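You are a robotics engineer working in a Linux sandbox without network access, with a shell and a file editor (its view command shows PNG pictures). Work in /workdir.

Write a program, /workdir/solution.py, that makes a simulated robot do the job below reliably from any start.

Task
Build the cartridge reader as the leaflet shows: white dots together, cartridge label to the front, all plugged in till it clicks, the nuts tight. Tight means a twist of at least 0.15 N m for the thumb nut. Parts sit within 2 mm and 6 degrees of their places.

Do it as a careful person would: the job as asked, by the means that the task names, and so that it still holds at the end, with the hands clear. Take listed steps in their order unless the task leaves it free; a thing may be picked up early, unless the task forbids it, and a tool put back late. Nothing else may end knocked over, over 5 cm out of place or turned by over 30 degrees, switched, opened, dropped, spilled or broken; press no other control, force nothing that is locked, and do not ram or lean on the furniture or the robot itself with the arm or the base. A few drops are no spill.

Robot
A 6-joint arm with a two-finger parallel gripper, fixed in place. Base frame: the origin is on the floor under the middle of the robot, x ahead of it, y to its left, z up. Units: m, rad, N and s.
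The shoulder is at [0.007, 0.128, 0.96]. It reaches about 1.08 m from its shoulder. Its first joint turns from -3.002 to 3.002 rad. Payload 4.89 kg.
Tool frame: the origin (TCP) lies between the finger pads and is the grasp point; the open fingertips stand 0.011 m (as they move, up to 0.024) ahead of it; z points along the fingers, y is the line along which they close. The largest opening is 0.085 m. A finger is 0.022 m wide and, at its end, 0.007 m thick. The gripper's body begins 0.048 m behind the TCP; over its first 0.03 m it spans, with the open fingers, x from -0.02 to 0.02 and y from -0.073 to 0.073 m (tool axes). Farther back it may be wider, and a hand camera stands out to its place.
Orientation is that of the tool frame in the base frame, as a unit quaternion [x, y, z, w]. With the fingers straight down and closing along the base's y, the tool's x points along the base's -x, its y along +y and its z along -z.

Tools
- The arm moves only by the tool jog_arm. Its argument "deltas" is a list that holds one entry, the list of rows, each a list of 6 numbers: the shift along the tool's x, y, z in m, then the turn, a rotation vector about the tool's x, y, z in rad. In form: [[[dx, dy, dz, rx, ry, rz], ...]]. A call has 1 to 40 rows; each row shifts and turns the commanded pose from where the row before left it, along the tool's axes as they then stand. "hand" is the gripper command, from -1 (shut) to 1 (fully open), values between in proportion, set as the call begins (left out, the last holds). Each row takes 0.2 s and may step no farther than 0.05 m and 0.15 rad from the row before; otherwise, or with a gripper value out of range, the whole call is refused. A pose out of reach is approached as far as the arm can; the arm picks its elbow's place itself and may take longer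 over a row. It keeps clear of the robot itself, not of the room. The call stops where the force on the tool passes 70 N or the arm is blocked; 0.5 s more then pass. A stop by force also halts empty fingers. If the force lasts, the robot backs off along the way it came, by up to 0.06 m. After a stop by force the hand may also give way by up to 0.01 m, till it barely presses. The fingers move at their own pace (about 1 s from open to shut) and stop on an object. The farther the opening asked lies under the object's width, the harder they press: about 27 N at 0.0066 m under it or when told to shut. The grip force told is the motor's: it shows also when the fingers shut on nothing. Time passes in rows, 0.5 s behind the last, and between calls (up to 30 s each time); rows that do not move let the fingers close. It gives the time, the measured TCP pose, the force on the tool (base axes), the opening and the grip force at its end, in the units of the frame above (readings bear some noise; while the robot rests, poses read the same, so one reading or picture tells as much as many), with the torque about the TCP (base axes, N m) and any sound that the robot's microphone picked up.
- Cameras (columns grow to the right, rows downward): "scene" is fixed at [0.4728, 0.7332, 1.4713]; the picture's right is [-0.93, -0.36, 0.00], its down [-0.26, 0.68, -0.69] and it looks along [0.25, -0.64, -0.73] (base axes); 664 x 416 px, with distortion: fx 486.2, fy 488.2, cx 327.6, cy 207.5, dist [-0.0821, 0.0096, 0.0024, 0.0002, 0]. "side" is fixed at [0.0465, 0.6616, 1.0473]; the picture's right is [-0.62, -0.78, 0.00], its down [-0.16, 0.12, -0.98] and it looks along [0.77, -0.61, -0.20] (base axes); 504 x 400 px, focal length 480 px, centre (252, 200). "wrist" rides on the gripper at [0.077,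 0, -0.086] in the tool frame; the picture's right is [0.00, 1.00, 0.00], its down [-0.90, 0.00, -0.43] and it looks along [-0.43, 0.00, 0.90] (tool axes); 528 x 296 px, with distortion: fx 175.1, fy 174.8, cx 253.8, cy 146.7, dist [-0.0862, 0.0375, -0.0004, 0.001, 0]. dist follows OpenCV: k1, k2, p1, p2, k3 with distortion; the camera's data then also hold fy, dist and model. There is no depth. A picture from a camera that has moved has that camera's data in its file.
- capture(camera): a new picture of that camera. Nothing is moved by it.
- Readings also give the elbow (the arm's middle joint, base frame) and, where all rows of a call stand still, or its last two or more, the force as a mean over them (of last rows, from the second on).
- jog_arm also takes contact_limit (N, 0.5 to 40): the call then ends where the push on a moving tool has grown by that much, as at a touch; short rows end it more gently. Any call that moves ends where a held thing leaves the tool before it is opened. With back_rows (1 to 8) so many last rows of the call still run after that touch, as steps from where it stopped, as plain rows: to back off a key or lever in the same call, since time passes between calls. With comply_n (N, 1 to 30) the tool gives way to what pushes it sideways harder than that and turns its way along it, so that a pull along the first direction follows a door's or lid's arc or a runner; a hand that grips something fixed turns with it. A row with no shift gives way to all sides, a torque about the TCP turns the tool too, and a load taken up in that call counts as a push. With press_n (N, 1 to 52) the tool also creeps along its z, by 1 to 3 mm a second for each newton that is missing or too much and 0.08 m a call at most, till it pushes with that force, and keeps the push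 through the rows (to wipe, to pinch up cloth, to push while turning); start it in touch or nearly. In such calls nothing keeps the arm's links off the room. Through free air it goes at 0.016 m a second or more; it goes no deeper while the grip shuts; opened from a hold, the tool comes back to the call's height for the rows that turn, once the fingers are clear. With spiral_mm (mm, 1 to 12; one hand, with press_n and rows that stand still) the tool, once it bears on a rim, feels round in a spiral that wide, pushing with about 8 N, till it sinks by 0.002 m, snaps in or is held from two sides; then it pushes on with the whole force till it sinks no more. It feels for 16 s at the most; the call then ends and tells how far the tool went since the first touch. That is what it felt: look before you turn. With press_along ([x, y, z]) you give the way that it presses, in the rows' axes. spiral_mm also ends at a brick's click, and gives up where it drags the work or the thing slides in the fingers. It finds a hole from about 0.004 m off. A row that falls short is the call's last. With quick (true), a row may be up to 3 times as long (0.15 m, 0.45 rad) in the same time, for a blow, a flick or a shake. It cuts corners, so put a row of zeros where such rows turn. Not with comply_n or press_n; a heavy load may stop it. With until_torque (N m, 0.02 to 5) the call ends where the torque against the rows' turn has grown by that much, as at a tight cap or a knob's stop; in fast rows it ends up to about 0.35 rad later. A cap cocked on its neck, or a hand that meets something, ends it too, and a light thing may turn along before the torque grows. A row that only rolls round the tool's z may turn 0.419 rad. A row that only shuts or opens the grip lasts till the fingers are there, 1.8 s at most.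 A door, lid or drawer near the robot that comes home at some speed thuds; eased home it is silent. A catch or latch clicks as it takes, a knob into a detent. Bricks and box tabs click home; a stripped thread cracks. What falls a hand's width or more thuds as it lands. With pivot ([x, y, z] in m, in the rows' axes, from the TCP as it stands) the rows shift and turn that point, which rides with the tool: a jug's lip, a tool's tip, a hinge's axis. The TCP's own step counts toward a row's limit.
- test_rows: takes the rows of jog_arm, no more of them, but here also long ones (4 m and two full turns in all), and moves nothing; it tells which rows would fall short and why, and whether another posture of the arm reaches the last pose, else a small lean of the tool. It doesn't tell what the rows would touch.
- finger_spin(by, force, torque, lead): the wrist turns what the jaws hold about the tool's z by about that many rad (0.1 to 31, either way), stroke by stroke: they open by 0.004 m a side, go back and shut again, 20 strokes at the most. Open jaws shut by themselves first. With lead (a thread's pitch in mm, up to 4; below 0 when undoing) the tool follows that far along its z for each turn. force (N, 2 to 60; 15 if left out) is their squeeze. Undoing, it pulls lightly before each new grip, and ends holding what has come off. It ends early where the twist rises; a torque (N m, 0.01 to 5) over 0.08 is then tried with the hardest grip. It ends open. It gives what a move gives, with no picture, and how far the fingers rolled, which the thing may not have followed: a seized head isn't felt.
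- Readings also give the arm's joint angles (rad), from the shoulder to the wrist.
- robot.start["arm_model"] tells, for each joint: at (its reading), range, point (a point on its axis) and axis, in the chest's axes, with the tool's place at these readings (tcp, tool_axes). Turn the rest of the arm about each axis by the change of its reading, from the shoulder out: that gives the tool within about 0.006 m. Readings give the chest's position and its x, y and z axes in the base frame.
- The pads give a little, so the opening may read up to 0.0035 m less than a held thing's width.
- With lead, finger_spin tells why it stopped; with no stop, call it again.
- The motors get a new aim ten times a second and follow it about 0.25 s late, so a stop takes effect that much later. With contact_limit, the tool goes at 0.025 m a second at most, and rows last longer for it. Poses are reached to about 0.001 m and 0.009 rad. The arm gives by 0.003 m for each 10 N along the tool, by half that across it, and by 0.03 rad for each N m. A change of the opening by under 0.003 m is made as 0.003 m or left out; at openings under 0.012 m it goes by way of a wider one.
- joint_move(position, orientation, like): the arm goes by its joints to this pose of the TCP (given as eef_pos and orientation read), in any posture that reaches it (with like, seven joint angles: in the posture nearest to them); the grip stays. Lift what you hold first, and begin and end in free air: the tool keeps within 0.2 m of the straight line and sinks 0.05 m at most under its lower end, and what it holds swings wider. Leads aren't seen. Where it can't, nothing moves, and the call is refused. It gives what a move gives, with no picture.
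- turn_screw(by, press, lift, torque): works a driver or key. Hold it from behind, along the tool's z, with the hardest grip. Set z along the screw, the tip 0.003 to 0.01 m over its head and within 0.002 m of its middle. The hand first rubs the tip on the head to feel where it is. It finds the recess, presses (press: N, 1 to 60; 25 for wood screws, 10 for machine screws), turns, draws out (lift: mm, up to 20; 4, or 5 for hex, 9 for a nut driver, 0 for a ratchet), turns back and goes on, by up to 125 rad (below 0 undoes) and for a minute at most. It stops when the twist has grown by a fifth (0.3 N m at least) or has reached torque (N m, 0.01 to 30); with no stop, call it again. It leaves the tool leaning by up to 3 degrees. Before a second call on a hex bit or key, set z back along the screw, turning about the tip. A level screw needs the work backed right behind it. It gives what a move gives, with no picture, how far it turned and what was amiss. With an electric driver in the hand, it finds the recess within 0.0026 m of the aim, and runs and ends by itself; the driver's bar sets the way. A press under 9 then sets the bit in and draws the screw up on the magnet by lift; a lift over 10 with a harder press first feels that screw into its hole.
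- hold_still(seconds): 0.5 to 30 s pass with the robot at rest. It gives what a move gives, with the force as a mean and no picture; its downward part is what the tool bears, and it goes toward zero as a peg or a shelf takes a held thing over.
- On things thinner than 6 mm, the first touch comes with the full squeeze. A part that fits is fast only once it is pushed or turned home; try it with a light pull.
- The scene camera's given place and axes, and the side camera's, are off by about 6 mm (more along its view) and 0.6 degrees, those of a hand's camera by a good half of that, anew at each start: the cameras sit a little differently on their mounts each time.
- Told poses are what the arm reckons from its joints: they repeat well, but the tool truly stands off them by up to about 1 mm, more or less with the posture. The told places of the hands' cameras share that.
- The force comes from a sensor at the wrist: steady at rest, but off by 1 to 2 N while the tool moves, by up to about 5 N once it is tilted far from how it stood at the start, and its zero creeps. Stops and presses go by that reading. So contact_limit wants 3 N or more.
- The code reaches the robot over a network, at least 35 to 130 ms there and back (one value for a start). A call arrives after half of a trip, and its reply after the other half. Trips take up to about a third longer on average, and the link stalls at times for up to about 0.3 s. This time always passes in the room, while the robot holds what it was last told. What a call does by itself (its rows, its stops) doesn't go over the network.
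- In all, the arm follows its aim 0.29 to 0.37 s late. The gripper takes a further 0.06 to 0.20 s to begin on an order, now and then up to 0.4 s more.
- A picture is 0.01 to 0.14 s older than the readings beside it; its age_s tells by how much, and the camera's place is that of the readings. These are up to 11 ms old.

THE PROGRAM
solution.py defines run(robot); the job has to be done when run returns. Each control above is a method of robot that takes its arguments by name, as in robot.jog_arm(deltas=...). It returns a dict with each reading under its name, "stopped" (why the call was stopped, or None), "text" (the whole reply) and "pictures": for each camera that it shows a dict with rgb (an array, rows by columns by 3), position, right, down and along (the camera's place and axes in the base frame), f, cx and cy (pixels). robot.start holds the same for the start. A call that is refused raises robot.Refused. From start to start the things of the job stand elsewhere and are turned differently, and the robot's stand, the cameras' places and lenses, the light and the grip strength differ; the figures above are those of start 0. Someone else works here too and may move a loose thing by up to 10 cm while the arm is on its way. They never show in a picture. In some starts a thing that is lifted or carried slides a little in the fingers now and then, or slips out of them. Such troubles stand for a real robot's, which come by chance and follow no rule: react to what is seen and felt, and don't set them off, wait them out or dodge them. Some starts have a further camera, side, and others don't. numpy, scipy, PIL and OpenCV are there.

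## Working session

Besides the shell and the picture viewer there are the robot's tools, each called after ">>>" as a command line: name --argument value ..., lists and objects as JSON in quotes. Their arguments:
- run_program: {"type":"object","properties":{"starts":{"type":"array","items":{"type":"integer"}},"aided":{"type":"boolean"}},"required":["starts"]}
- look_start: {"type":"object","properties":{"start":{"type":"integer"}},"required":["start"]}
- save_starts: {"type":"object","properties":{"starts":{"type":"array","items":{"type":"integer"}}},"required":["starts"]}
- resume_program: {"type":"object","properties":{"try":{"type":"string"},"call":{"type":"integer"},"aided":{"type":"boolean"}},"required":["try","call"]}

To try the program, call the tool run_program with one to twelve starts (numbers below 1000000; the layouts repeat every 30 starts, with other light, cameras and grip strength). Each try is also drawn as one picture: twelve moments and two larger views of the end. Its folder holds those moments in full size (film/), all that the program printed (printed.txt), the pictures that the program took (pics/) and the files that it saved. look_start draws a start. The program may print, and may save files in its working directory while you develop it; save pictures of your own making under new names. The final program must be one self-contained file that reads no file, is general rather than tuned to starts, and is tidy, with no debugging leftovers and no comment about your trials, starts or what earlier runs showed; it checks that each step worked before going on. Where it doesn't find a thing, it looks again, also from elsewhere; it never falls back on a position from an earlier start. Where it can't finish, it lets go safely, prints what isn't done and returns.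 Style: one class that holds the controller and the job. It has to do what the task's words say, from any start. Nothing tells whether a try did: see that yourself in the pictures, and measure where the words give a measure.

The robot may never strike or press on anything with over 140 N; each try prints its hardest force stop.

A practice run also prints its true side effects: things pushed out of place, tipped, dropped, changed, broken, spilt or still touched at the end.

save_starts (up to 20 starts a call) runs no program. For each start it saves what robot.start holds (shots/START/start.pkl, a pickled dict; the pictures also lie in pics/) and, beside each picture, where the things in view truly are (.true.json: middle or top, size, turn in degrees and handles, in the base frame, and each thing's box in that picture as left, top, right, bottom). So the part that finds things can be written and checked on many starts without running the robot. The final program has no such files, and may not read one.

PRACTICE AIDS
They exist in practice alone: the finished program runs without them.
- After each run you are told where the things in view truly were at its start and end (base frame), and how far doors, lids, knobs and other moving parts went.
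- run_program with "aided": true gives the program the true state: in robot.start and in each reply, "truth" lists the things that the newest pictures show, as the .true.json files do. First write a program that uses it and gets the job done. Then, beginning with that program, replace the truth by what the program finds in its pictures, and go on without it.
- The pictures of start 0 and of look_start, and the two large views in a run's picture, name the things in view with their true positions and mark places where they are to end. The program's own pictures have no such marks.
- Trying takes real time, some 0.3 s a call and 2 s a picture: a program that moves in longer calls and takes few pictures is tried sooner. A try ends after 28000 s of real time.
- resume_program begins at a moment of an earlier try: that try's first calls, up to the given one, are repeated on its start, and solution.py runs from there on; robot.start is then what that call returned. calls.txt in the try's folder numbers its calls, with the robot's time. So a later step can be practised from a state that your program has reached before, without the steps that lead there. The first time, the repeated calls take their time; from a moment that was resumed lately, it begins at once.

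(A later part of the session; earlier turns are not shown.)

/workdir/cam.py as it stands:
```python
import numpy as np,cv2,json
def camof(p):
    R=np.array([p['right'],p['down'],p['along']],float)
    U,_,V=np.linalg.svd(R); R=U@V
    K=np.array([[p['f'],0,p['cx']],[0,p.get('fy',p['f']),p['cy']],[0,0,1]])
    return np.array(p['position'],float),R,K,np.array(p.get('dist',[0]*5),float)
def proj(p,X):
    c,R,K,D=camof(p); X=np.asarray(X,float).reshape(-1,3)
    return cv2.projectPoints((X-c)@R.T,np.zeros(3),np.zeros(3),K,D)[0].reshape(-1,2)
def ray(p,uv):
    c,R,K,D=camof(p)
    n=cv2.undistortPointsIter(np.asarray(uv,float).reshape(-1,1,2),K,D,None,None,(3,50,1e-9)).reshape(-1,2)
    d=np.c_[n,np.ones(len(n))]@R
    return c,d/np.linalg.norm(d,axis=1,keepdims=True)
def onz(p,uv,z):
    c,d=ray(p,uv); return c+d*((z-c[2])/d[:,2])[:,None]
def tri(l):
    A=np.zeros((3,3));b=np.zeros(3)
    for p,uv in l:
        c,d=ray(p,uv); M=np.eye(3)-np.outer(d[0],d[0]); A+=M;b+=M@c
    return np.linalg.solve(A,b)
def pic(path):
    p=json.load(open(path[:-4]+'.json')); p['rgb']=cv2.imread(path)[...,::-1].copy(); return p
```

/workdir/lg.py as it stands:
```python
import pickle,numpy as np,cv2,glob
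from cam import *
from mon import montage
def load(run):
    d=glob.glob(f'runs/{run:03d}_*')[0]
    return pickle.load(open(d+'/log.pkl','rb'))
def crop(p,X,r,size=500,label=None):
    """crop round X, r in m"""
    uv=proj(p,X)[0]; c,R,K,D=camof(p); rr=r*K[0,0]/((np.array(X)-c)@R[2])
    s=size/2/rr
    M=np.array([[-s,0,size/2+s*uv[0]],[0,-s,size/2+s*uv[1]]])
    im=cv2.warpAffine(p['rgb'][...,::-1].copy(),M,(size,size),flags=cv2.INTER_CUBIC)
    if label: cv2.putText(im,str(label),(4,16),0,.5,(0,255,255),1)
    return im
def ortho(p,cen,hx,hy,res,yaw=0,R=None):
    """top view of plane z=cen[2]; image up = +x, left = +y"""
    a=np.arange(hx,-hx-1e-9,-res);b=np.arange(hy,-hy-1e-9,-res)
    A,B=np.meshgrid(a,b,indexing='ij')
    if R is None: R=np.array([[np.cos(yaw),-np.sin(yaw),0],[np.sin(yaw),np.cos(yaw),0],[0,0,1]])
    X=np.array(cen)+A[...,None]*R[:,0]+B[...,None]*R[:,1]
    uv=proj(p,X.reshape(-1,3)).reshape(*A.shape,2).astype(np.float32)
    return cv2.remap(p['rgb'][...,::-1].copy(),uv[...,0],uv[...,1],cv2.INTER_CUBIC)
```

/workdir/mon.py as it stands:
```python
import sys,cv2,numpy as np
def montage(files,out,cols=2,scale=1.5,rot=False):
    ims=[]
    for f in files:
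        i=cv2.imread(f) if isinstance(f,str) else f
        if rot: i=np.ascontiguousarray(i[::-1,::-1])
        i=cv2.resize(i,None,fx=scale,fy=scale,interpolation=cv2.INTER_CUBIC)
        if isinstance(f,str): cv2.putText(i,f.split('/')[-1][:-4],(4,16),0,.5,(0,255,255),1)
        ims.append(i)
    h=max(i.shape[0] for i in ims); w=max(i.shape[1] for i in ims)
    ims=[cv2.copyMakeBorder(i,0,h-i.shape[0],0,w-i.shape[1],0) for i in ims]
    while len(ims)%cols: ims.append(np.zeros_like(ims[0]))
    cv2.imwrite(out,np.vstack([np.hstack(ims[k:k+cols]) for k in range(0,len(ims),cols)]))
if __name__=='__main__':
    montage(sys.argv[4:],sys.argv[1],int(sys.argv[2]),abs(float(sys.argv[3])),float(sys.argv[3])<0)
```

>>> run_program --starts '[2,3,5,6,8,14,16,18,20,23,26,27]' --aided true

```text
start 2: the program ran to its end; ended at 126 s after 91 calls; force stops 0; side effects: none; picture: runs/018_start2/film.png
truly, at the start (base frame, m): spacer middle [0.574, 0.068, 0.749], turned -139.0 degrees; spacer middle [0.521, 0.0, 0.747], turned 109.0 degrees; spacer middle [0.542, 0.047, 0.749], turned 145.0 degrees; spacer middle [0.56, -0.017, 0.749], turned 77.0 degrees; reader board middle [0.762, 0.262, 0.768], turned -179.0 degrees; clear cover middle [0.777, -0.177, 0.761], turned 109.0 degrees; memory chip middle [0.635, 0.186, 0.748], turned -90.0 degrees; memory chip middle [0.53, 0.186, 0.748], turned -162.0 degrees; controller module middle [0.635, 0.261, 0.751], turned -90.0 degrees; display module middle [0.515, 0.33, 0.748], turned -46.0 degrees; thumb nut middle [0.635, -0.104, 0.75], turned -90.0 degrees; thumb nut middle [0.635, -0.159, 0.75], turned -90.0 degrees; thumb nut middle [0.58, -0.115, 0.75], turned 25.0 degrees; thumb nut middle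 [0.565, -0.172, 0.75], turned 131.0 degrees; menu knob middle [0.687, -0.322, 0.747], turned -117.0 degrees; game cartridge middle [0.635, -0.226, 0.773], turned -90.0 degrees
truly, at the end (base frame, m): spacer middle [0.574, 0.068, 0.749], turned -139.0 degrees; spacer middle [0.521, 0.0, 0.747], turned 109.0 degrees; spacer middle [0.542, 0.047, 0.749], turned 145.0 degrees; spacer middle [0.56, -0.017, 0.749], turned 77.0 degrees; reader board middle [0.762, 0.262, 0.768], turned -179.0 degrees; clear cover middle [0.777, -0.177, 0.761], turned 109.0 degrees; memory chip middle [0.635, 0.186, 0.748], turned -90.0 degrees; memory chip middle [0.53, 0.186, 0.748], turned -162.0 degrees; controller module middle [0.635, 0.261, 0.751], turned -90.0 degrees; display module middle [0.515, 0.33, 0.748], turned -46.0 degrees; thumb nut middle [0.635, -0.104, 0.75], turned -90.0 degrees; thumb nut middle [0.635, -0.159, 0.75], turned -90.0 degrees; thumb nut middle [0.58, -0.115, 0.75], turned 25.0 degrees; thumb nut middle [0.565, -0.172, 0.75], turned 131.0 degrees; menu knob middle [0.687, -0.322, 0.747], turned -117.0 degrees; game cartridge middle [0.635, -0.226, 0.773], turned -90.0 degrees

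start 3: the program ran to its end; ended at 125 s after 92 calls; force stops 0; side effects: none; picture: runs/018_start3/film.png
truly, at the start (base frame, m): spacer middle [0.52, 0.039, 0.749], turned -3.0 degrees; spacer middle [0.495, 0.15, 0.749], turned 140.0 degrees; spacer middle [0.584, -0.022, 0.749], turned -87.0 degrees; spacer middle [0.468, 0.216, 0.747], turned -170.0 degrees; reader board middle [0.714, 0.356, 0.771], turned 11.0 degrees; clear cover middle [0.7, -0.129, 0.761], turned -90.0 degrees; memory chip middle [0.608, 0.199, 0.748], turned -163.0 degrees; memory chip middle [0.467, -0.005, 0.747], turned 12.0 degrees; controller module middle [0.585, 0.311, 0.751], turned -90.0 degrees; display module middle [0.489, 0.342, 0.75], turned 102.0 degrees; thumb nut middle [0.585, -0.054, 0.75], turned -90.0 degrees; thumb nut middle [0.569, -0.116, 0.75], turned -47.0 degrees; thumb nut middle [0.525, -0.054, 0.75], turned -90.0 degrees; thumb nut middle [0.525, -0.109, 0.75], turned -90.0 degrees; menu knob middle [0.495, -0.168, 0.751], turned -164.0 degrees; game cartridge middle [0.585, -0.176, 0.773], turned -90.0 degrees
truly, at the end (base frame, m): spacer middle [0.52, 0.039, 0.749], turned -3.0 degrees; spacer middle [0.495, 0.15, 0.749], turned 140.0 degrees; spacer middle [0.584, -0.022, 0.749], turned -87.0 degrees; spacer middle [0.468, 0.216, 0.747], turned -170.0 degrees; reader board middle [0.714, 0.356, 0.771], turned 11.0 degrees; clear cover middle [0.7, -0.129, 0.761], turned -90.0 degrees; memory chip middle [0.608, 0.199, 0.748], turned -163.0 degrees; memory chip middle [0.467, -0.005, 0.747], turned 12.0 degrees; controller module middle [0.585, 0.311, 0.751], turned -90.0 degrees; display module middle [0.489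, 0.342, 0.75], turned 102.0 degrees; thumb nut middle [0.585, -0.054, 0.75], turned -90.0 degrees; thumb nut middle [0.569, -0.116, 0.75], turned -47.0 degrees; thumb nut middle [0.525, -0.054, 0.75], turned -90.0 degrees; thumb nut middle [0.525, -0.109, 0.75], turned -90.0 degrees; menu knob middle [0.495, -0.168, 0.751], turned -164.0 degrees; game cartridge middle [0.585, -0.176, 0.773], turned -90.0 degrees

start 5: the program ran to its end; ended at 129 s after 92 calls; force stops 0; side effects: none; picture: runs/018_start5/film.png
truly, at the start (base frame, m): spacer middle [0.616, 0.251, 0.745], turned 76.0 degrees; spacer middle [0.692, 0.079, 0.749], turned -76.0 degrees; spacer middle [0.754, -0.031, 0.749], turned -146.0 degrees; spacer middle [0.617, 0.086, 0.745], turned 0.0 degrees; reader board middle [0.881, 0.291, 0.768], turned -177.0 degrees; clear cover middle [0.862, -0.104, 0.761], turned 93.0 degrees; memory chip middle [0.744, 0.276, 0.748], turned 24.0 degrees; memory chip middle [0.648, 0.159, 0.748], turned -51.0 degrees; controller module middle [0.752, 0.351, 0.751], turned 119.0 degrees; display module middle [0.621, 0.336, 0.75], turned -4.0 degrees; thumb nut middle [0.716, -0.046, 0.75], turned -81.0 degrees; thumb nut middle [0.735, -0.109, 0.75], turned -90.0 degrees; thumb nut middle [0.675, -0.054, 0.75], turned -90.0 degrees; thumb nut middle [0.665, -0.115, 0.75], turned -169.0 degrees; menu knob middle [0.656, -0.194, 0.751], turned -163.0 degrees; game cartridge middle [0.735, -0.176, 0.773], turned -90.0 degrees
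truly, at the end (base frame, m): spacer middle [0.616, 0.251, 0.745], turned 76.0 degrees; spacer middle [0.692, 0.079, 0.749], turned -76.0 degrees; spacer middle [0.754, -0.031, 0.749], turned -146.0 degrees; spacer middle [0.617, 0.086, 0.745], turned 0.0 degrees; reader board middle [0.881, 0.291, 0.768], turned -177.0 degrees; clear cover middle [0.862, -0.104, 0.761], turned 93.0 degrees; memory chip middle [0.744, 0.276, 0.748], turned 24.0 degrees; memory chip middle [0.648, 0.159, 0.748], turned -51.0 degrees; controller module middle [0.752, 0.351, 0.751], turned 119.0 degrees; display module middle [0.621, 0.336, 0.75], turned -4.0 degrees; thumb nut middle [0.716, -0.046, 0.75], turned -81.0 degrees; thumb nut middle [0.735, -0.109, 0.75], turned -90.0 degrees; thumb nut middle [0.675, -0.054, 0.75], turned -90.0 degrees; thumb nut middle [0.665, -0.115, 0.75], turned -169.0 degrees; menu knob middle [0.656, -0.194, 0.751], turned -163.0 degrees; game cartridge middle [0.735, -0.176, 0.773], turned -90.0 degrees

start 6: the program ran to its end; ended at 129 s after 91 calls; force stops 0; side effects: none; picture: runs/018_start6/film.png
truly, at the start (base frame, m): spacer middle [0.794, 0.25, 0.749], turned -64.0 degrees; spacer middle [0.609, 0.073, 0.749], turned 31.0 degrees; spacer middle [0.59, 0.112, 0.749], turned -58.0 degrees; spacer middle [0.615, 0.191, 0.749], turned -36.0 degrees; reader board middle [0.807, 0.345, 0.769], turned -176.0 degrees; clear cover middle [0.813, -0.122, 0.761], turned 75.0 degrees; memory chip middle [0.697, 0.248, 0.748], turned -40.0 degrees; memory chip middle [0.603, 0.256, 0.748], turned 85.0 degrees; controller module middle [0.685, 0.311, 0.751], turned -90.0 degrees; display module middle [0.578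, 0.312, 0.748], turned 73.0 degrees; thumb nut middle [0.685, -0.054, 0.75], turned -90.0 degrees; thumb nut middle [0.685, -0.109, 0.75], turned -90.0 degrees; thumb nut middle [0.643, -0.064, 0.75], turned 134.0 degrees; thumb nut middle [0.625, -0.109, 0.75], turned -90.0 degrees; menu knob middle [0.613, -0.202, 0.751], turned 151.0 degrees; game cartridge middle [0.685, -0.176, 0.773], turned -90.0 degrees
truly, at the end (base frame, m): spacer middle [0.794, 0.25, 0.749], turned -64.0 degrees; spacer middle [0.609, 0.073, 0.749], turned 31.0 degrees; spacer middle [0.59, 0.112, 0.749], turned -58.0 degrees; spacer middle [0.615, 0.191, 0.749], turned -36.0 degrees; reader board middle [0.807, 0.345, 0.769], turned -176.0 degrees; clear cover middle [0.813, -0.122, 0.761], turned 75.0 degrees; memory chip middle [0.697, 0.248, 0.748], turned -40.0 degrees; memory chip middle [0.603, 0.256, 0.748], turned 85.0 degrees; controller module middle [0.685, 0.311, 0.751], turned -90.0 degrees; display module middle [0.578, 0.312, 0.748], turned 73.0 degrees; thumb nut middle [0.685, -0.054, 0.75], turned -90.0 degrees; thumb nut middle [0.685, -0.109, 0.75], turned -90.0 degrees; thumb nut middle [0.643, -0.064, 0.75], turned 134.0 degrees; thumb nut middle [0.625, -0.109, 0.75], turned -90.0 degrees; menu knob middle [0.613, -0.202, 0.751], turned 151.0 degrees; game cartridge middle [0.685, -0.176, 0.773], turned -90.0 degrees

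start 8: the program ran to its end; ended at 123 s after 91 calls; force stops 0; side effects: none; picture: runs/018_start8/film.png
truly, at the start (base frame, m): spacer middle [0.583, 0.178, 0.749], turned 121.0 degrees; spacer middle [0.631, 0.301, 0.749], turned -5.0 degrees; spacer middle [0.586, 0.086, 0.749], turned 23.0 degrees; spacer middle [0.648, 0.088, 0.749], turned -110.0 degrees; reader board middle [0.8, 0.401, 0.771], turned -90.0 degrees; clear cover middle [0.832, -0.025, 0.761], turned -69.0 degrees; memory chip middle [0.712, 0.353, 0.748], turned 97.0 degrees; memory chip middle [0.62, 0.166, 0.749], turned 107.0 degrees; controller module middle [0.567, 0.42, 0.749], turned -161.0 degrees; display module middle [0.704, 0.496, 0.75], turned -113.0 degrees; thumb nut middle [0.685, 0.046, 0.75], turned -90.0 degrees; thumb nut middle [0.685, -0.009, 0.75], turned -90.0 degrees; thumb nut middle [0.625, 0.046, 0.75], turned -90.0 degrees; thumb nut middle [0.625, -0.009, 0.75], turned -90.0 degrees; menu knob middle [0.635, -0.175, 0.747], turned 42.0 degrees; game cartridge middle [0.685, -0.076, 0.773], turned -90.0 degrees
truly, at the end (base frame, m): spacer middle [0.583, 0.178, 0.749], turned 121.0 degrees; spacer middle [0.631, 0.301, 0.749], turned -5.0 degrees; spacer middle [0.586, 0.086, 0.749], turned 23.0 degrees; spacer middle [0.648, 0.088, 0.749], turned -110.0 degrees; reader board middle [0.8, 0.401, 0.771], turned -90.0 degrees; clear cover middle [0.832, -0.025, 0.761], turned -69.0 degrees; memory chip middle [0.712, 0.353, 0.748], turned 97.0 degrees; memory chip middle [0.62, 0.166, 0.749], turned 107.0 degrees; controller module middle [0.567, 0.42, 0.749], turned -161.0 degrees; display module middle [0.704, 0.496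, 0.75], turned -113.0 degrees; thumb nut middle [0.685, 0.046, 0.75], turned -90.0 degrees; thumb nut middle [0.685, -0.009, 0.75], turned -90.0 degrees; thumb nut middle [0.625, 0.046, 0.75], turned -90.0 degrees; thumb nut middle [0.625, -0.009, 0.75], turned -90.0 degrees; menu knob middle [0.635, -0.175, 0.747], turned 42.0 degrees; game cartridge middle [0.685, -0.076, 0.773], turned -90.0 degrees

start 14: the program ran to its end; ended at 131 s after 92 calls; force stops 0; side effects: none; picture: runs/018_start14/film.png
truly, at the start (base frame, m): spacer middle [0.59, 0.168, 0.749], turned 102.0 degrees; spacer middle [0.59, 0.059, 0.749], turned -150.0 degrees; spacer middle [0.595, -0.021, 0.749], turned 106.0 degrees; spacer middle [0.581, 0.009, 0.749], turned 100.0 degrees; reader board middle [0.804, 0.277, 0.768], turned -5.0 degrees; clear cover middle [0.8, -0.179, 0.761], turned -90.0 degrees; memory chip middle [0.685, 0.186, 0.748], turned -90.0 degrees; memory chip middle [0.587, 0.203, 0.748], turned -11.0 degrees; controller module middle [0.571, 0.284, 0.748], turned -76.0 degrees; display module middle [0.603, 0.351, 0.748], turned -179.0 degrees; thumb nut middle [0.685, -0.104, 0.75], turned -90.0 degrees; thumb nut middle [0.685, -0.159, 0.75], turned -90.0 degrees; thumb nut middle [0.625, -0.104, 0.75], turned -90.0 degrees; thumb nut middle [0.623, -0.142, 0.75], turned -168.0 degrees; menu knob middle [0.619, -0.294, 0.747], turned 29.0 degrees; game cartridge middle [0.685, -0.226, 0.773], turned -90.0 degrees
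truly, at the end (base frame, m): spacer middle [0.59, 0.168, 0.749], turned 102.0 degrees; spacer middle [0.59, 0.059, 0.749], turned -150.0 degrees; spacer middle [0.595, -0.021, 0.749], turned 106.0 degrees; spacer middle [0.581, 0.009, 0.749], turned 100.0 degrees; reader board middle [0.804, 0.277, 0.768], turned -5.0 degrees; clear cover middle [0.8, -0.179, 0.761], turned -90.0 degrees; memory chip middle [0.685, 0.186, 0.748], turned -90.0 degrees; memory chip middle [0.587, 0.203, 0.748], turned -11.0 degrees; controller module middle [0.571, 0.284, 0.748], turned -76.0 degrees; display module middle [0.603, 0.351, 0.748], turned -179.0 degrees; thumb nut middle [0.685, -0.104, 0.75], turned -90.0 degrees; thumb nut middle [0.685, -0.159, 0.75], turned -90.0 degrees; thumb nut middle [0.625, -0.104, 0.75], turned -90.0 degrees; thumb nut middle [0.623, -0.142, 0.75], turned -168.0 degrees; menu knob middle [0.619, -0.294, 0.747], turned 29.0 degrees; game cartridge middle [0.685, -0.226, 0.773], turned -90.0 degrees

start 16: the program ran to its end; ended at 125 s after 91 calls; force stops 0; side effects: none; picture: runs/018_start16/film.png
truly, at the start (base frame, m): spacer middle [0.604, 0.172, 0.749], turned -138.0 degrees; spacer middle [0.638, 0.01, 0.749], turned 143.0 degrees; spacer middle [0.571, 0.047, 0.747], turned 71.0 degrees; spacer middle [0.584, -0.015, 0.749], turned -57.0 degrees; reader board middle [0.8, 0.301, 0.771], turned -90.0 degrees; clear cover middle [0.8, -0.129, 0.761], turned -90.0 degrees; memory chip middle [0.67, 0.234, 0.748], turned -99.0 degrees; memory chip middle [0.591, 0.262, 0.748], turned -31.0 degrees; controller module middle [0.711, 0.305, 0.751], turned -86.0 degrees; display module middle [0.589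, 0.395, 0.75], turned -66.0 degrees; thumb nut middle [0.685, -0.054, 0.75], turned -90.0 degrees; thumb nut middle [0.685, -0.109, 0.75], turned -90.0 degrees; thumb nut middle [0.64, -0.038, 0.75], turned -34.0 degrees; thumb nut middle [0.638, -0.109, 0.75], turned -159.0 degrees; menu knob middle [0.688, -0.243, 0.749], turned -112.0 degrees; game cartridge middle [0.685, -0.176, 0.773], turned -90.0 degrees
truly, at the end (base frame, m): spacer middle [0.604, 0.172, 0.749], turned -138.0 degrees; spacer middle [0.638, 0.01, 0.749], turned 143.0 degrees; spacer middle [0.571, 0.047, 0.747], turned 71.0 degrees; spacer middle [0.584, -0.015, 0.749], turned -57.0 degrees; reader board middle [0.8, 0.301, 0.771], turned -90.0 degrees; clear cover middle [0.8, -0.129, 0.761], turned -90.0 degrees; memory chip middle [0.67, 0.234, 0.748], turned -99.0 degrees; memory chip middle [0.591, 0.262, 0.748], turned -31.0 degrees; controller module middle [0.711, 0.305, 0.751], turned -86.0 degrees; display module middle [0.589, 0.395, 0.75], turned -66.0 degrees; thumb nut middle [0.685, -0.054, 0.75], turned -90.0 degrees; thumb nut middle [0.685, -0.109, 0.75], turned -90.0 degrees; thumb nut middle [0.64, -0.038, 0.75], turned -34.0 degrees; thumb nut middle [0.638, -0.109, 0.75], turned -159.0 degrees; menu knob middle [0.688, -0.243, 0.749], turned -112.0 degrees; game cartridge middle [0.685, -0.176, 0.773], turned -90.0 degrees

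start 18: the program ran to its end; ended at 122 s after 91 calls; force stops 0; side effects: none; picture: runs/018_start18/film.png
truly, at the start (base frame, m): spacer middle [0.621, -0.077, 0.747], turned 158.0 degrees; spacer middle [0.677, 0.138, 0.749], turned -121.0 degrees; spacer middle [0.709, -0.073, 0.749], turned -75.0 degrees; spacer middle [0.636, 0.14, 0.749], turned -149.0 degrees; reader board middle [0.876, 0.328, 0.769], turned 172.0 degrees; clear cover middle [0.85, -0.179, 0.761], turned -90.0 degrees; memory chip middle [0.801, 0.151, 0.748], turned -160.0 degrees; memory chip middle [0.631, 0.019, 0.748], turned -11.0 degrees; controller module middle [0.747, 0.309, 0.751], turned 129.0 degrees; display module middle [0.632, 0.27, 0.75], turned -1.0 degrees; thumb nut middle [0.75, -0.115, 0.75], turned 44.0 degrees; thumb nut middle [0.735, -0.159, 0.75], turned -90.0 degrees; thumb nut middle [0.675, -0.104, 0.75], turned -90.0 degrees; thumb nut middle [0.686, -0.173, 0.75], turned -31.0 degrees; menu knob middle [0.693, -0.339, 0.747], turned 114.0 degrees; game cartridge middle [0.735, -0.226, 0.773], turned -90.0 degrees
truly, at the end (base frame, m): spacer middle [0.621, -0.077, 0.747], turned 158.0 degrees; spacer middle [0.677, 0.138, 0.749], turned -121.0 degrees; spacer middle [0.709, -0.073, 0.749], turned -75.0 degrees; spacer middle [0.636, 0.14, 0.749], turned -149.0 degrees; reader board middle [0.876, 0.328, 0.769], turned 172.0 degrees; clear cover middle [0.85, -0.179, 0.761], turned -90.0 degrees; memory chip middle [0.801, 0.151, 0.748], turned -160.0 degrees; memory chip middle [0.631, 0.019, 0.748], turned -11.0 degrees; controller module middle [0.747, 0.309, 0.751], turned 129.0 degrees; display module middle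 [0.632, 0.27, 0.75], turned -1.0 degrees; thumb nut middle [0.75, -0.115, 0.75], turned 44.0 degrees; thumb nut middle [0.735, -0.159, 0.75], turned -90.0 degrees; thumb nut middle [0.675, -0.104, 0.75], turned -90.0 degrees; thumb nut middle [0.686, -0.173, 0.75], turned -31.0 degrees; menu knob middle [0.693, -0.339, 0.747], turned 114.0 degrees; game cartridge middle [0.735, -0.226, 0.773], turned -90.0 degrees

start 20: the program ran to its end; ended at 130 s after 91 calls; force stops 0; side effects: none; picture: runs/018_start20/film.png
truly, at the start (base frame, m): spacer middle [0.542, 0.121, 0.749], turned -171.0 degrees; spacer middle [0.52, 0.186, 0.748], turned 140.0 degrees; spacer middle [0.563, 0.201, 0.749], turned -99.0 degrees; spacer middle [0.519, 0.338, 0.747], turned -80.0 degrees; reader board middle [0.75, 0.401, 0.771], turned -90.0 degrees; clear cover middle [0.75, -0.029, 0.761], turned -90.0 degrees; memory chip middle [0.635, 0.336, 0.748], turned -90.0 degrees; memory chip middle [0.594, 0.341, 0.748], turned -117.0 degrees; controller module middle [0.522, 0.407, 0.748], turned -95.0 degrees; display module middle [0.599, 0.413, 0.75], turned 125.0 degrees; thumb nut middle [0.635, 0.046, 0.75], turned -90.0 degrees; thumb nut middle [0.635, -0.009, 0.75], turned -90.0 degrees; thumb nut middle [0.575, 0.046, 0.75], turned -90.0 degrees; thumb nut middle [0.588, -0.012, 0.75], turned -152.0 degrees; menu knob middle [0.594, -0.179, 0.747], turned 124.0 degrees; game cartridge middle [0.635, -0.076, 0.773], turned -90.0 degrees
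truly, at the end (base frame, m): spacer middle [0.542, 0.121, 0.749], turned -171.0 degrees; spacer middle [0.52, 0.186, 0.748], turned 140.0 degrees; spacer middle [0.563, 0.201, 0.749], turned -99.0 degrees; spacer middle [0.519, 0.338, 0.747], turned -80.0 degrees; reader board middle [0.75, 0.401, 0.771], turned -90.0 degrees; clear cover middle [0.75, -0.029, 0.761], turned -90.0 degrees; memory chip middle [0.635, 0.336, 0.748], turned -90.0 degrees; memory chip middle [0.594, 0.341, 0.748], turned -117.0 degrees; controller module middle [0.522, 0.407, 0.748], turned -95.0 degrees; display module middle [0.599, 0.413, 0.75], turned 125.0 degrees; thumb nut middle [0.635, 0.046, 0.75], turned -90.0 degrees; thumb nut middle [0.635, -0.009, 0.75], turned -90.0 degrees; thumb nut middle [0.575, 0.046, 0.75], turned -90.0 degrees; thumb nut middle [0.588, -0.012, 0.75], turned -152.0 degrees; menu knob middle [0.594, -0.179, 0.747], turned 124.0 degrees; game cartridge middle [0.635, -0.076, 0.773], turned -90.0 degrees

start 23: the program ran to its end; ended at 120 s after 91 calls; force stops 0; side effects: none; picture: runs/018_start23/film.png
truly, at the start (base frame, m): spacer middle [0.605, 0.159, 0.749], turned 72.0 degrees; spacer middle [0.604, 0.074, 0.749], turned 119.0 degrees; spacer middle [0.564, 0.189, 0.746], turned -97.0 degrees; spacer middle [0.586, 0.236, 0.749], turned 40.0 degrees; reader board middle [0.8, 0.351, 0.771], turned -90.0 degrees; clear cover middle [0.826, -0.079, 0.759], turned 165.0 degrees; memory chip middle [0.677, 0.259, 0.748], turned 22.0 degrees; memory chip middle [0.583, 0.306, 0.748], turned -21.0 degrees; controller module middle [0.685, 0.361, 0.751], turned -90.0 degrees; display module middle [0.589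, 0.368, 0.75], turned 67.0 degrees; thumb nut middle [0.685, -0.004, 0.75], turned -90.0 degrees; thumb nut middle [0.685, -0.059, 0.75], turned -90.0 degrees; thumb nut middle [0.644, 0.003, 0.75], turned 77.0 degrees; thumb nut middle [0.625, -0.059, 0.75], turned -90.0 degrees; menu knob middle [0.618, -0.223, 0.747], turned 131.0 degrees; game cartridge middle [0.685, -0.126, 0.773], turned -90.0 degrees
truly, at the end (base frame, m): spacer middle [0.605, 0.159, 0.749], turned 72.0 degrees; spacer middle [0.604, 0.074, 0.749], turned 119.0 degrees; spacer middle [0.564, 0.189, 0.746], turned -97.0 degrees; spacer middle [0.586, 0.236, 0.749], turned 40.0 degrees; reader board middle [0.8, 0.351, 0.771], turned -90.0 degrees; clear cover middle [0.826, -0.079, 0.759], turned 165.0 degrees; memory chip middle [0.677, 0.259, 0.748], turned 22.0 degrees; memory chip middle [0.583, 0.306, 0.748], turned -21.0 degrees; controller module middle [0.685, 0.361, 0.751], turned -90.0 degrees; display module middle [0.589, 0.368, 0.75], turned 67.0 degrees; thumb nut middle [0.685, -0.004, 0.75], turned -90.0 degrees; thumb nut middle [0.685, -0.059, 0.75], turned -90.0 degrees; thumb nut middle [0.644, 0.003, 0.75], turned 77.0 degrees; thumb nut middle [0.625, -0.059, 0.75], turned -90.0 degrees; menu knob middle [0.618, -0.223, 0.747], turned 131.0 degrees; game cartridge middle [0.685, -0.126, 0.773], turned -90.0 degrees

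start 26: the program ran to its end; ended at 125 s after 92 calls; force stops 0; side effects: none; picture: runs/018_start26/film.png
truly, at the start (base frame, m): spacer middle [0.731, -0.024, 0.749], turned -39.0 degrees; spacer middle [0.682, 0.213, 0.749], turned -41.0 degrees; spacer middle [0.65, 0.098, 0.749], turned 165.0 degrees; spacer middle [0.638, 0.005, 0.749], turned 33.0 degrees; reader board middle [0.85, 0.301, 0.771], turned -90.0 degrees; clear cover middle [0.85, -0.129, 0.761], turned -90.0 degrees; memory chip middle [0.735, 0.236, 0.748], turned -90.0 degrees; memory chip middle [0.63, 0.242, 0.746], turned 88.0 degrees; controller module middle [0.648, 0.408, 0.75], turned 26.0 degrees; display module middle [0.742, 0.364, 0.75], turned -20.0 degrees; thumb nut middle [0.748, -0.067, 0.75], turned 179.0 degrees; thumb nut middle [0.735, -0.109, 0.75], turned -90.0 degrees; thumb nut middle [0.657, -0.056, 0.75], turned 9.0 degrees; thumb nut middle [0.675, -0.109, 0.75], turned -90.0 degrees; menu knob middle [0.646, -0.162, 0.751], turned -144.0 degrees; game cartridge middle [0.735, -0.176, 0.773], turned -90.0 degrees
truly, at the end (base frame, m): spacer middle [0.731, -0.024, 0.749], turned -39.0 degrees; spacer middle [0.682, 0.213, 0.749], turned -41.0 degrees; spacer middle [0.65, 0.098, 0.749], turned 165.0 degrees; spacer middle [0.638, 0.005, 0.749], turned 33.0 degrees; reader board middle [0.85, 0.301, 0.771], turned -90.0 degrees; clear cover middle [0.85, -0.129, 0.761], turned -90.0 degrees; memory chip middle [0.735, 0.236, 0.748], turned -90.0 degrees; memory chip middle [0.63, 0.242, 0.746], turned 88.0 degrees; controller module middle [0.648, 0.408, 0.75], turned 26.0 degrees; display module middle [0.742, 0.364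, 0.75], turned -20.0 degrees; thumb nut middle [0.748, -0.067, 0.75], turned 179.0 degrees; thumb nut middle [0.735, -0.109, 0.75], turned -90.0 degrees; thumb nut middle [0.657, -0.056, 0.75], turned 9.0 degrees; thumb nut middle [0.675, -0.109, 0.75], turned -90.0 degrees; menu knob middle [0.646, -0.162, 0.751], turned -144.0 degrees; game cartridge middle [0.735, -0.176, 0.773], turned -90.0 degrees

start 27: the program ran to its end; ended at 123 s after 91 calls; force stops 0; side effects: none; picture: runs/018_start27/film.png
truly, at the start (base frame, m): spacer middle [0.477, 0.068, 0.749], turned 82.0 degrees; spacer middle [0.478, 0.126, 0.749], turned -72.0 degrees; spacer middle [0.483, 0.014, 0.749], turned 4.0 degrees; spacer middle [0.536, 0.0, 0.749], turned 21.0 degrees; reader board middle [0.716, 0.233, 0.771], turned 159.0 degrees; clear cover middle [0.7, -0.179, 0.761], turned -90.0 degrees; memory chip middle [0.587, 0.155, 0.748], turned -17.0 degrees; memory chip middle [0.472, 0.183, 0.748], turned -138.0 degrees; controller module middle [0.585, 0.261, 0.751], turned -90.0 degrees; display module middle [0.494, 0.302, 0.75], turned 82.0 degrees; thumb nut middle [0.585, -0.104, 0.75], turned -90.0 degrees; thumb nut middle [0.585, -0.159, 0.75], turned -90.0 degrees; thumb nut middle [0.525, -0.104, 0.75], turned -90.0 degrees; thumb nut middle [0.505, -0.179, 0.75], turned -53.0 degrees; menu knob middle [0.702, -0.316, 0.747], turned 25.0 degrees; game cartridge middle [0.585, -0.226, 0.773], turned -90.0 degrees
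truly, at the end (base frame, m): spacer middle [0.477, 0.068, 0.749], turned 82.0 degrees; spacer middle [0.478, 0.126, 0.749], turned -72.0 degrees; spacer middle [0.483, 0.014, 0.749], turned 4.0 degrees; spacer middle [0.536, 0.0, 0.749], turned 21.0 degrees; reader board middle [0.716, 0.233, 0.771], turned 159.0 degrees; clear cover middle [0.7, -0.179, 0.761], turned -90.0 degrees; memory chip middle [0.587, 0.155, 0.748], turned -17.0 degrees; memory chip middle [0.472, 0.183, 0.748], turned -138.0 degrees; controller module middle [0.585, 0.261, 0.751], turned -90.0 degrees; display module middle [0.494, 0.302, 0.75], turned 82.0 degrees; thumb nut middle [0.585, -0.104, 0.75], turned -90.0 degrees; thumb nut middle [0.585, -0.159, 0.75], turned -90.0 degrees; thumb nut middle [0.525, -0.104, 0.75], turned -90.0 degrees; thumb nut middle [0.505, -0.179, 0.75], turned -53.0 degrees; menu knob middle [0.702, -0.316, 0.747], turned 25.0 degrees; game cartridge middle [0.585, -0.226, 0.773], turned -90.0 degrees
```

```bash
cd /workdir
cat > ds.py <<'E'
import pickle,glob,numpy as np,cv2
from mon import montage
DS={int(d.split('start')[1]):d for d in glob.glob('runs/017_*')+glob.glob('runs/018_*')}
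STARTS=sorted(DS)
def get(s): return pickle.load(open(DS[s]+'/log.pkl','rb'))
E
grep -h stopped runs/01{7,8}*/out.txt | cut -c1-250| head -5; grep -h leaflet runs/01{7,8}*/out.txt | head -3; cat runs/01{7,8}*/out.txt | cut -d"'" -f4 | sort | uniq -c; python3 -c "
from ds import *
montage([get(s)[0]['rgb'][...,::-1] for s in STARTS],'v/a.png',4,.9,True)
"
```

```text
     16 clear cover
     16 controller module
     16 display module
     16 game cartridge
     32 memory chip
     16 menu knob
     16 reader board
     64 spacer
     64 thumb nut
```

View /workdir/v/a.png

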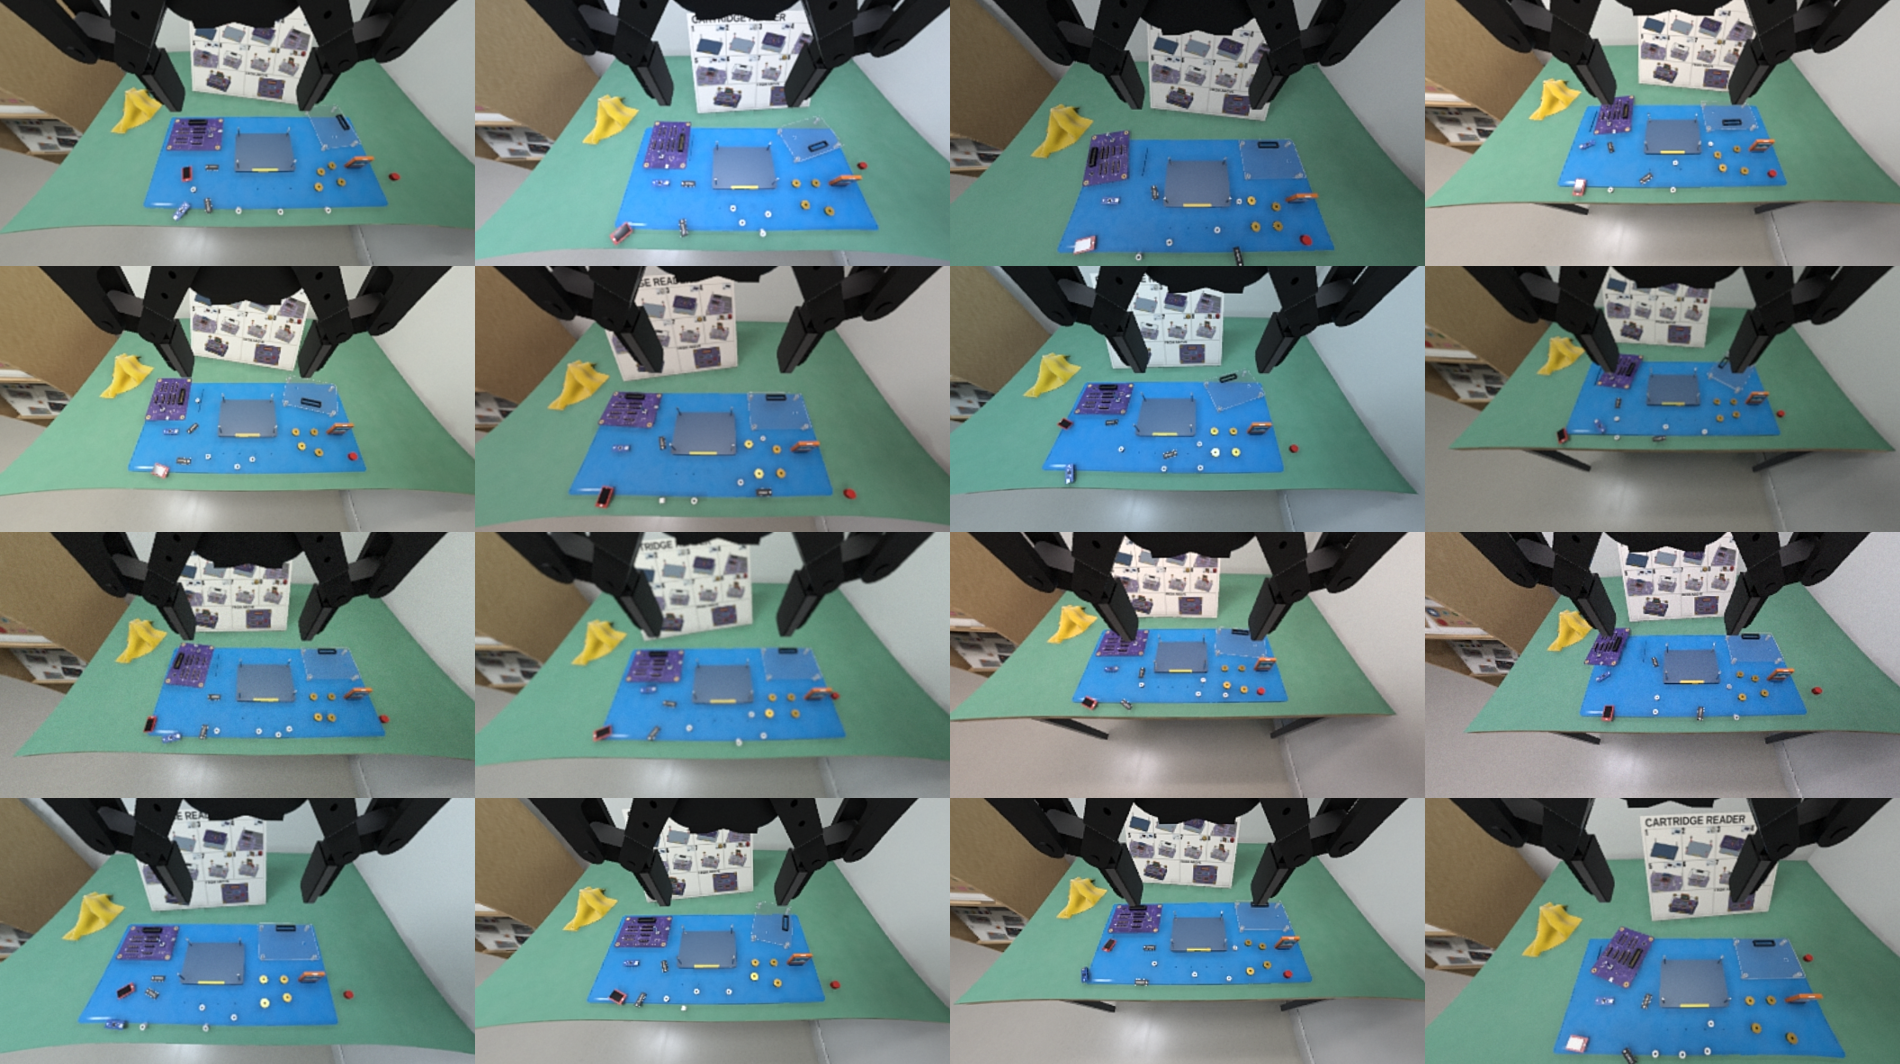

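```bash
cd /workdir; cat > t1.py <<'E'
from ds import *
from lg import crop
import sys
def sheet(names,r,out,starts,size=156):
    ims=[]
    for n in names:
      for s in starts:
        L=[p for p in D[s] if n in p['tag'] and 'target' in p][:3]
        for p in L: ims.append(crop(p,p['target']['centre'],r[n],size,'%d t%d'%(s,p['target']['tilt'])))
    montage(ims,out,12,1)
D={s:get(s) for s in STARTS}
r=dict(spacer=.016,chip=.03,contr=.033,displ=.033,nut=.02,knob=.02,game=.05,cover=.12)
sheet(['spacer','chip','contr'],r,'v/a.png',STARTS)
sheet(['displ','nut','knob'],r,'v/b.png',STARTS)
E
python3 t1.py
```

```text
(no output)
```

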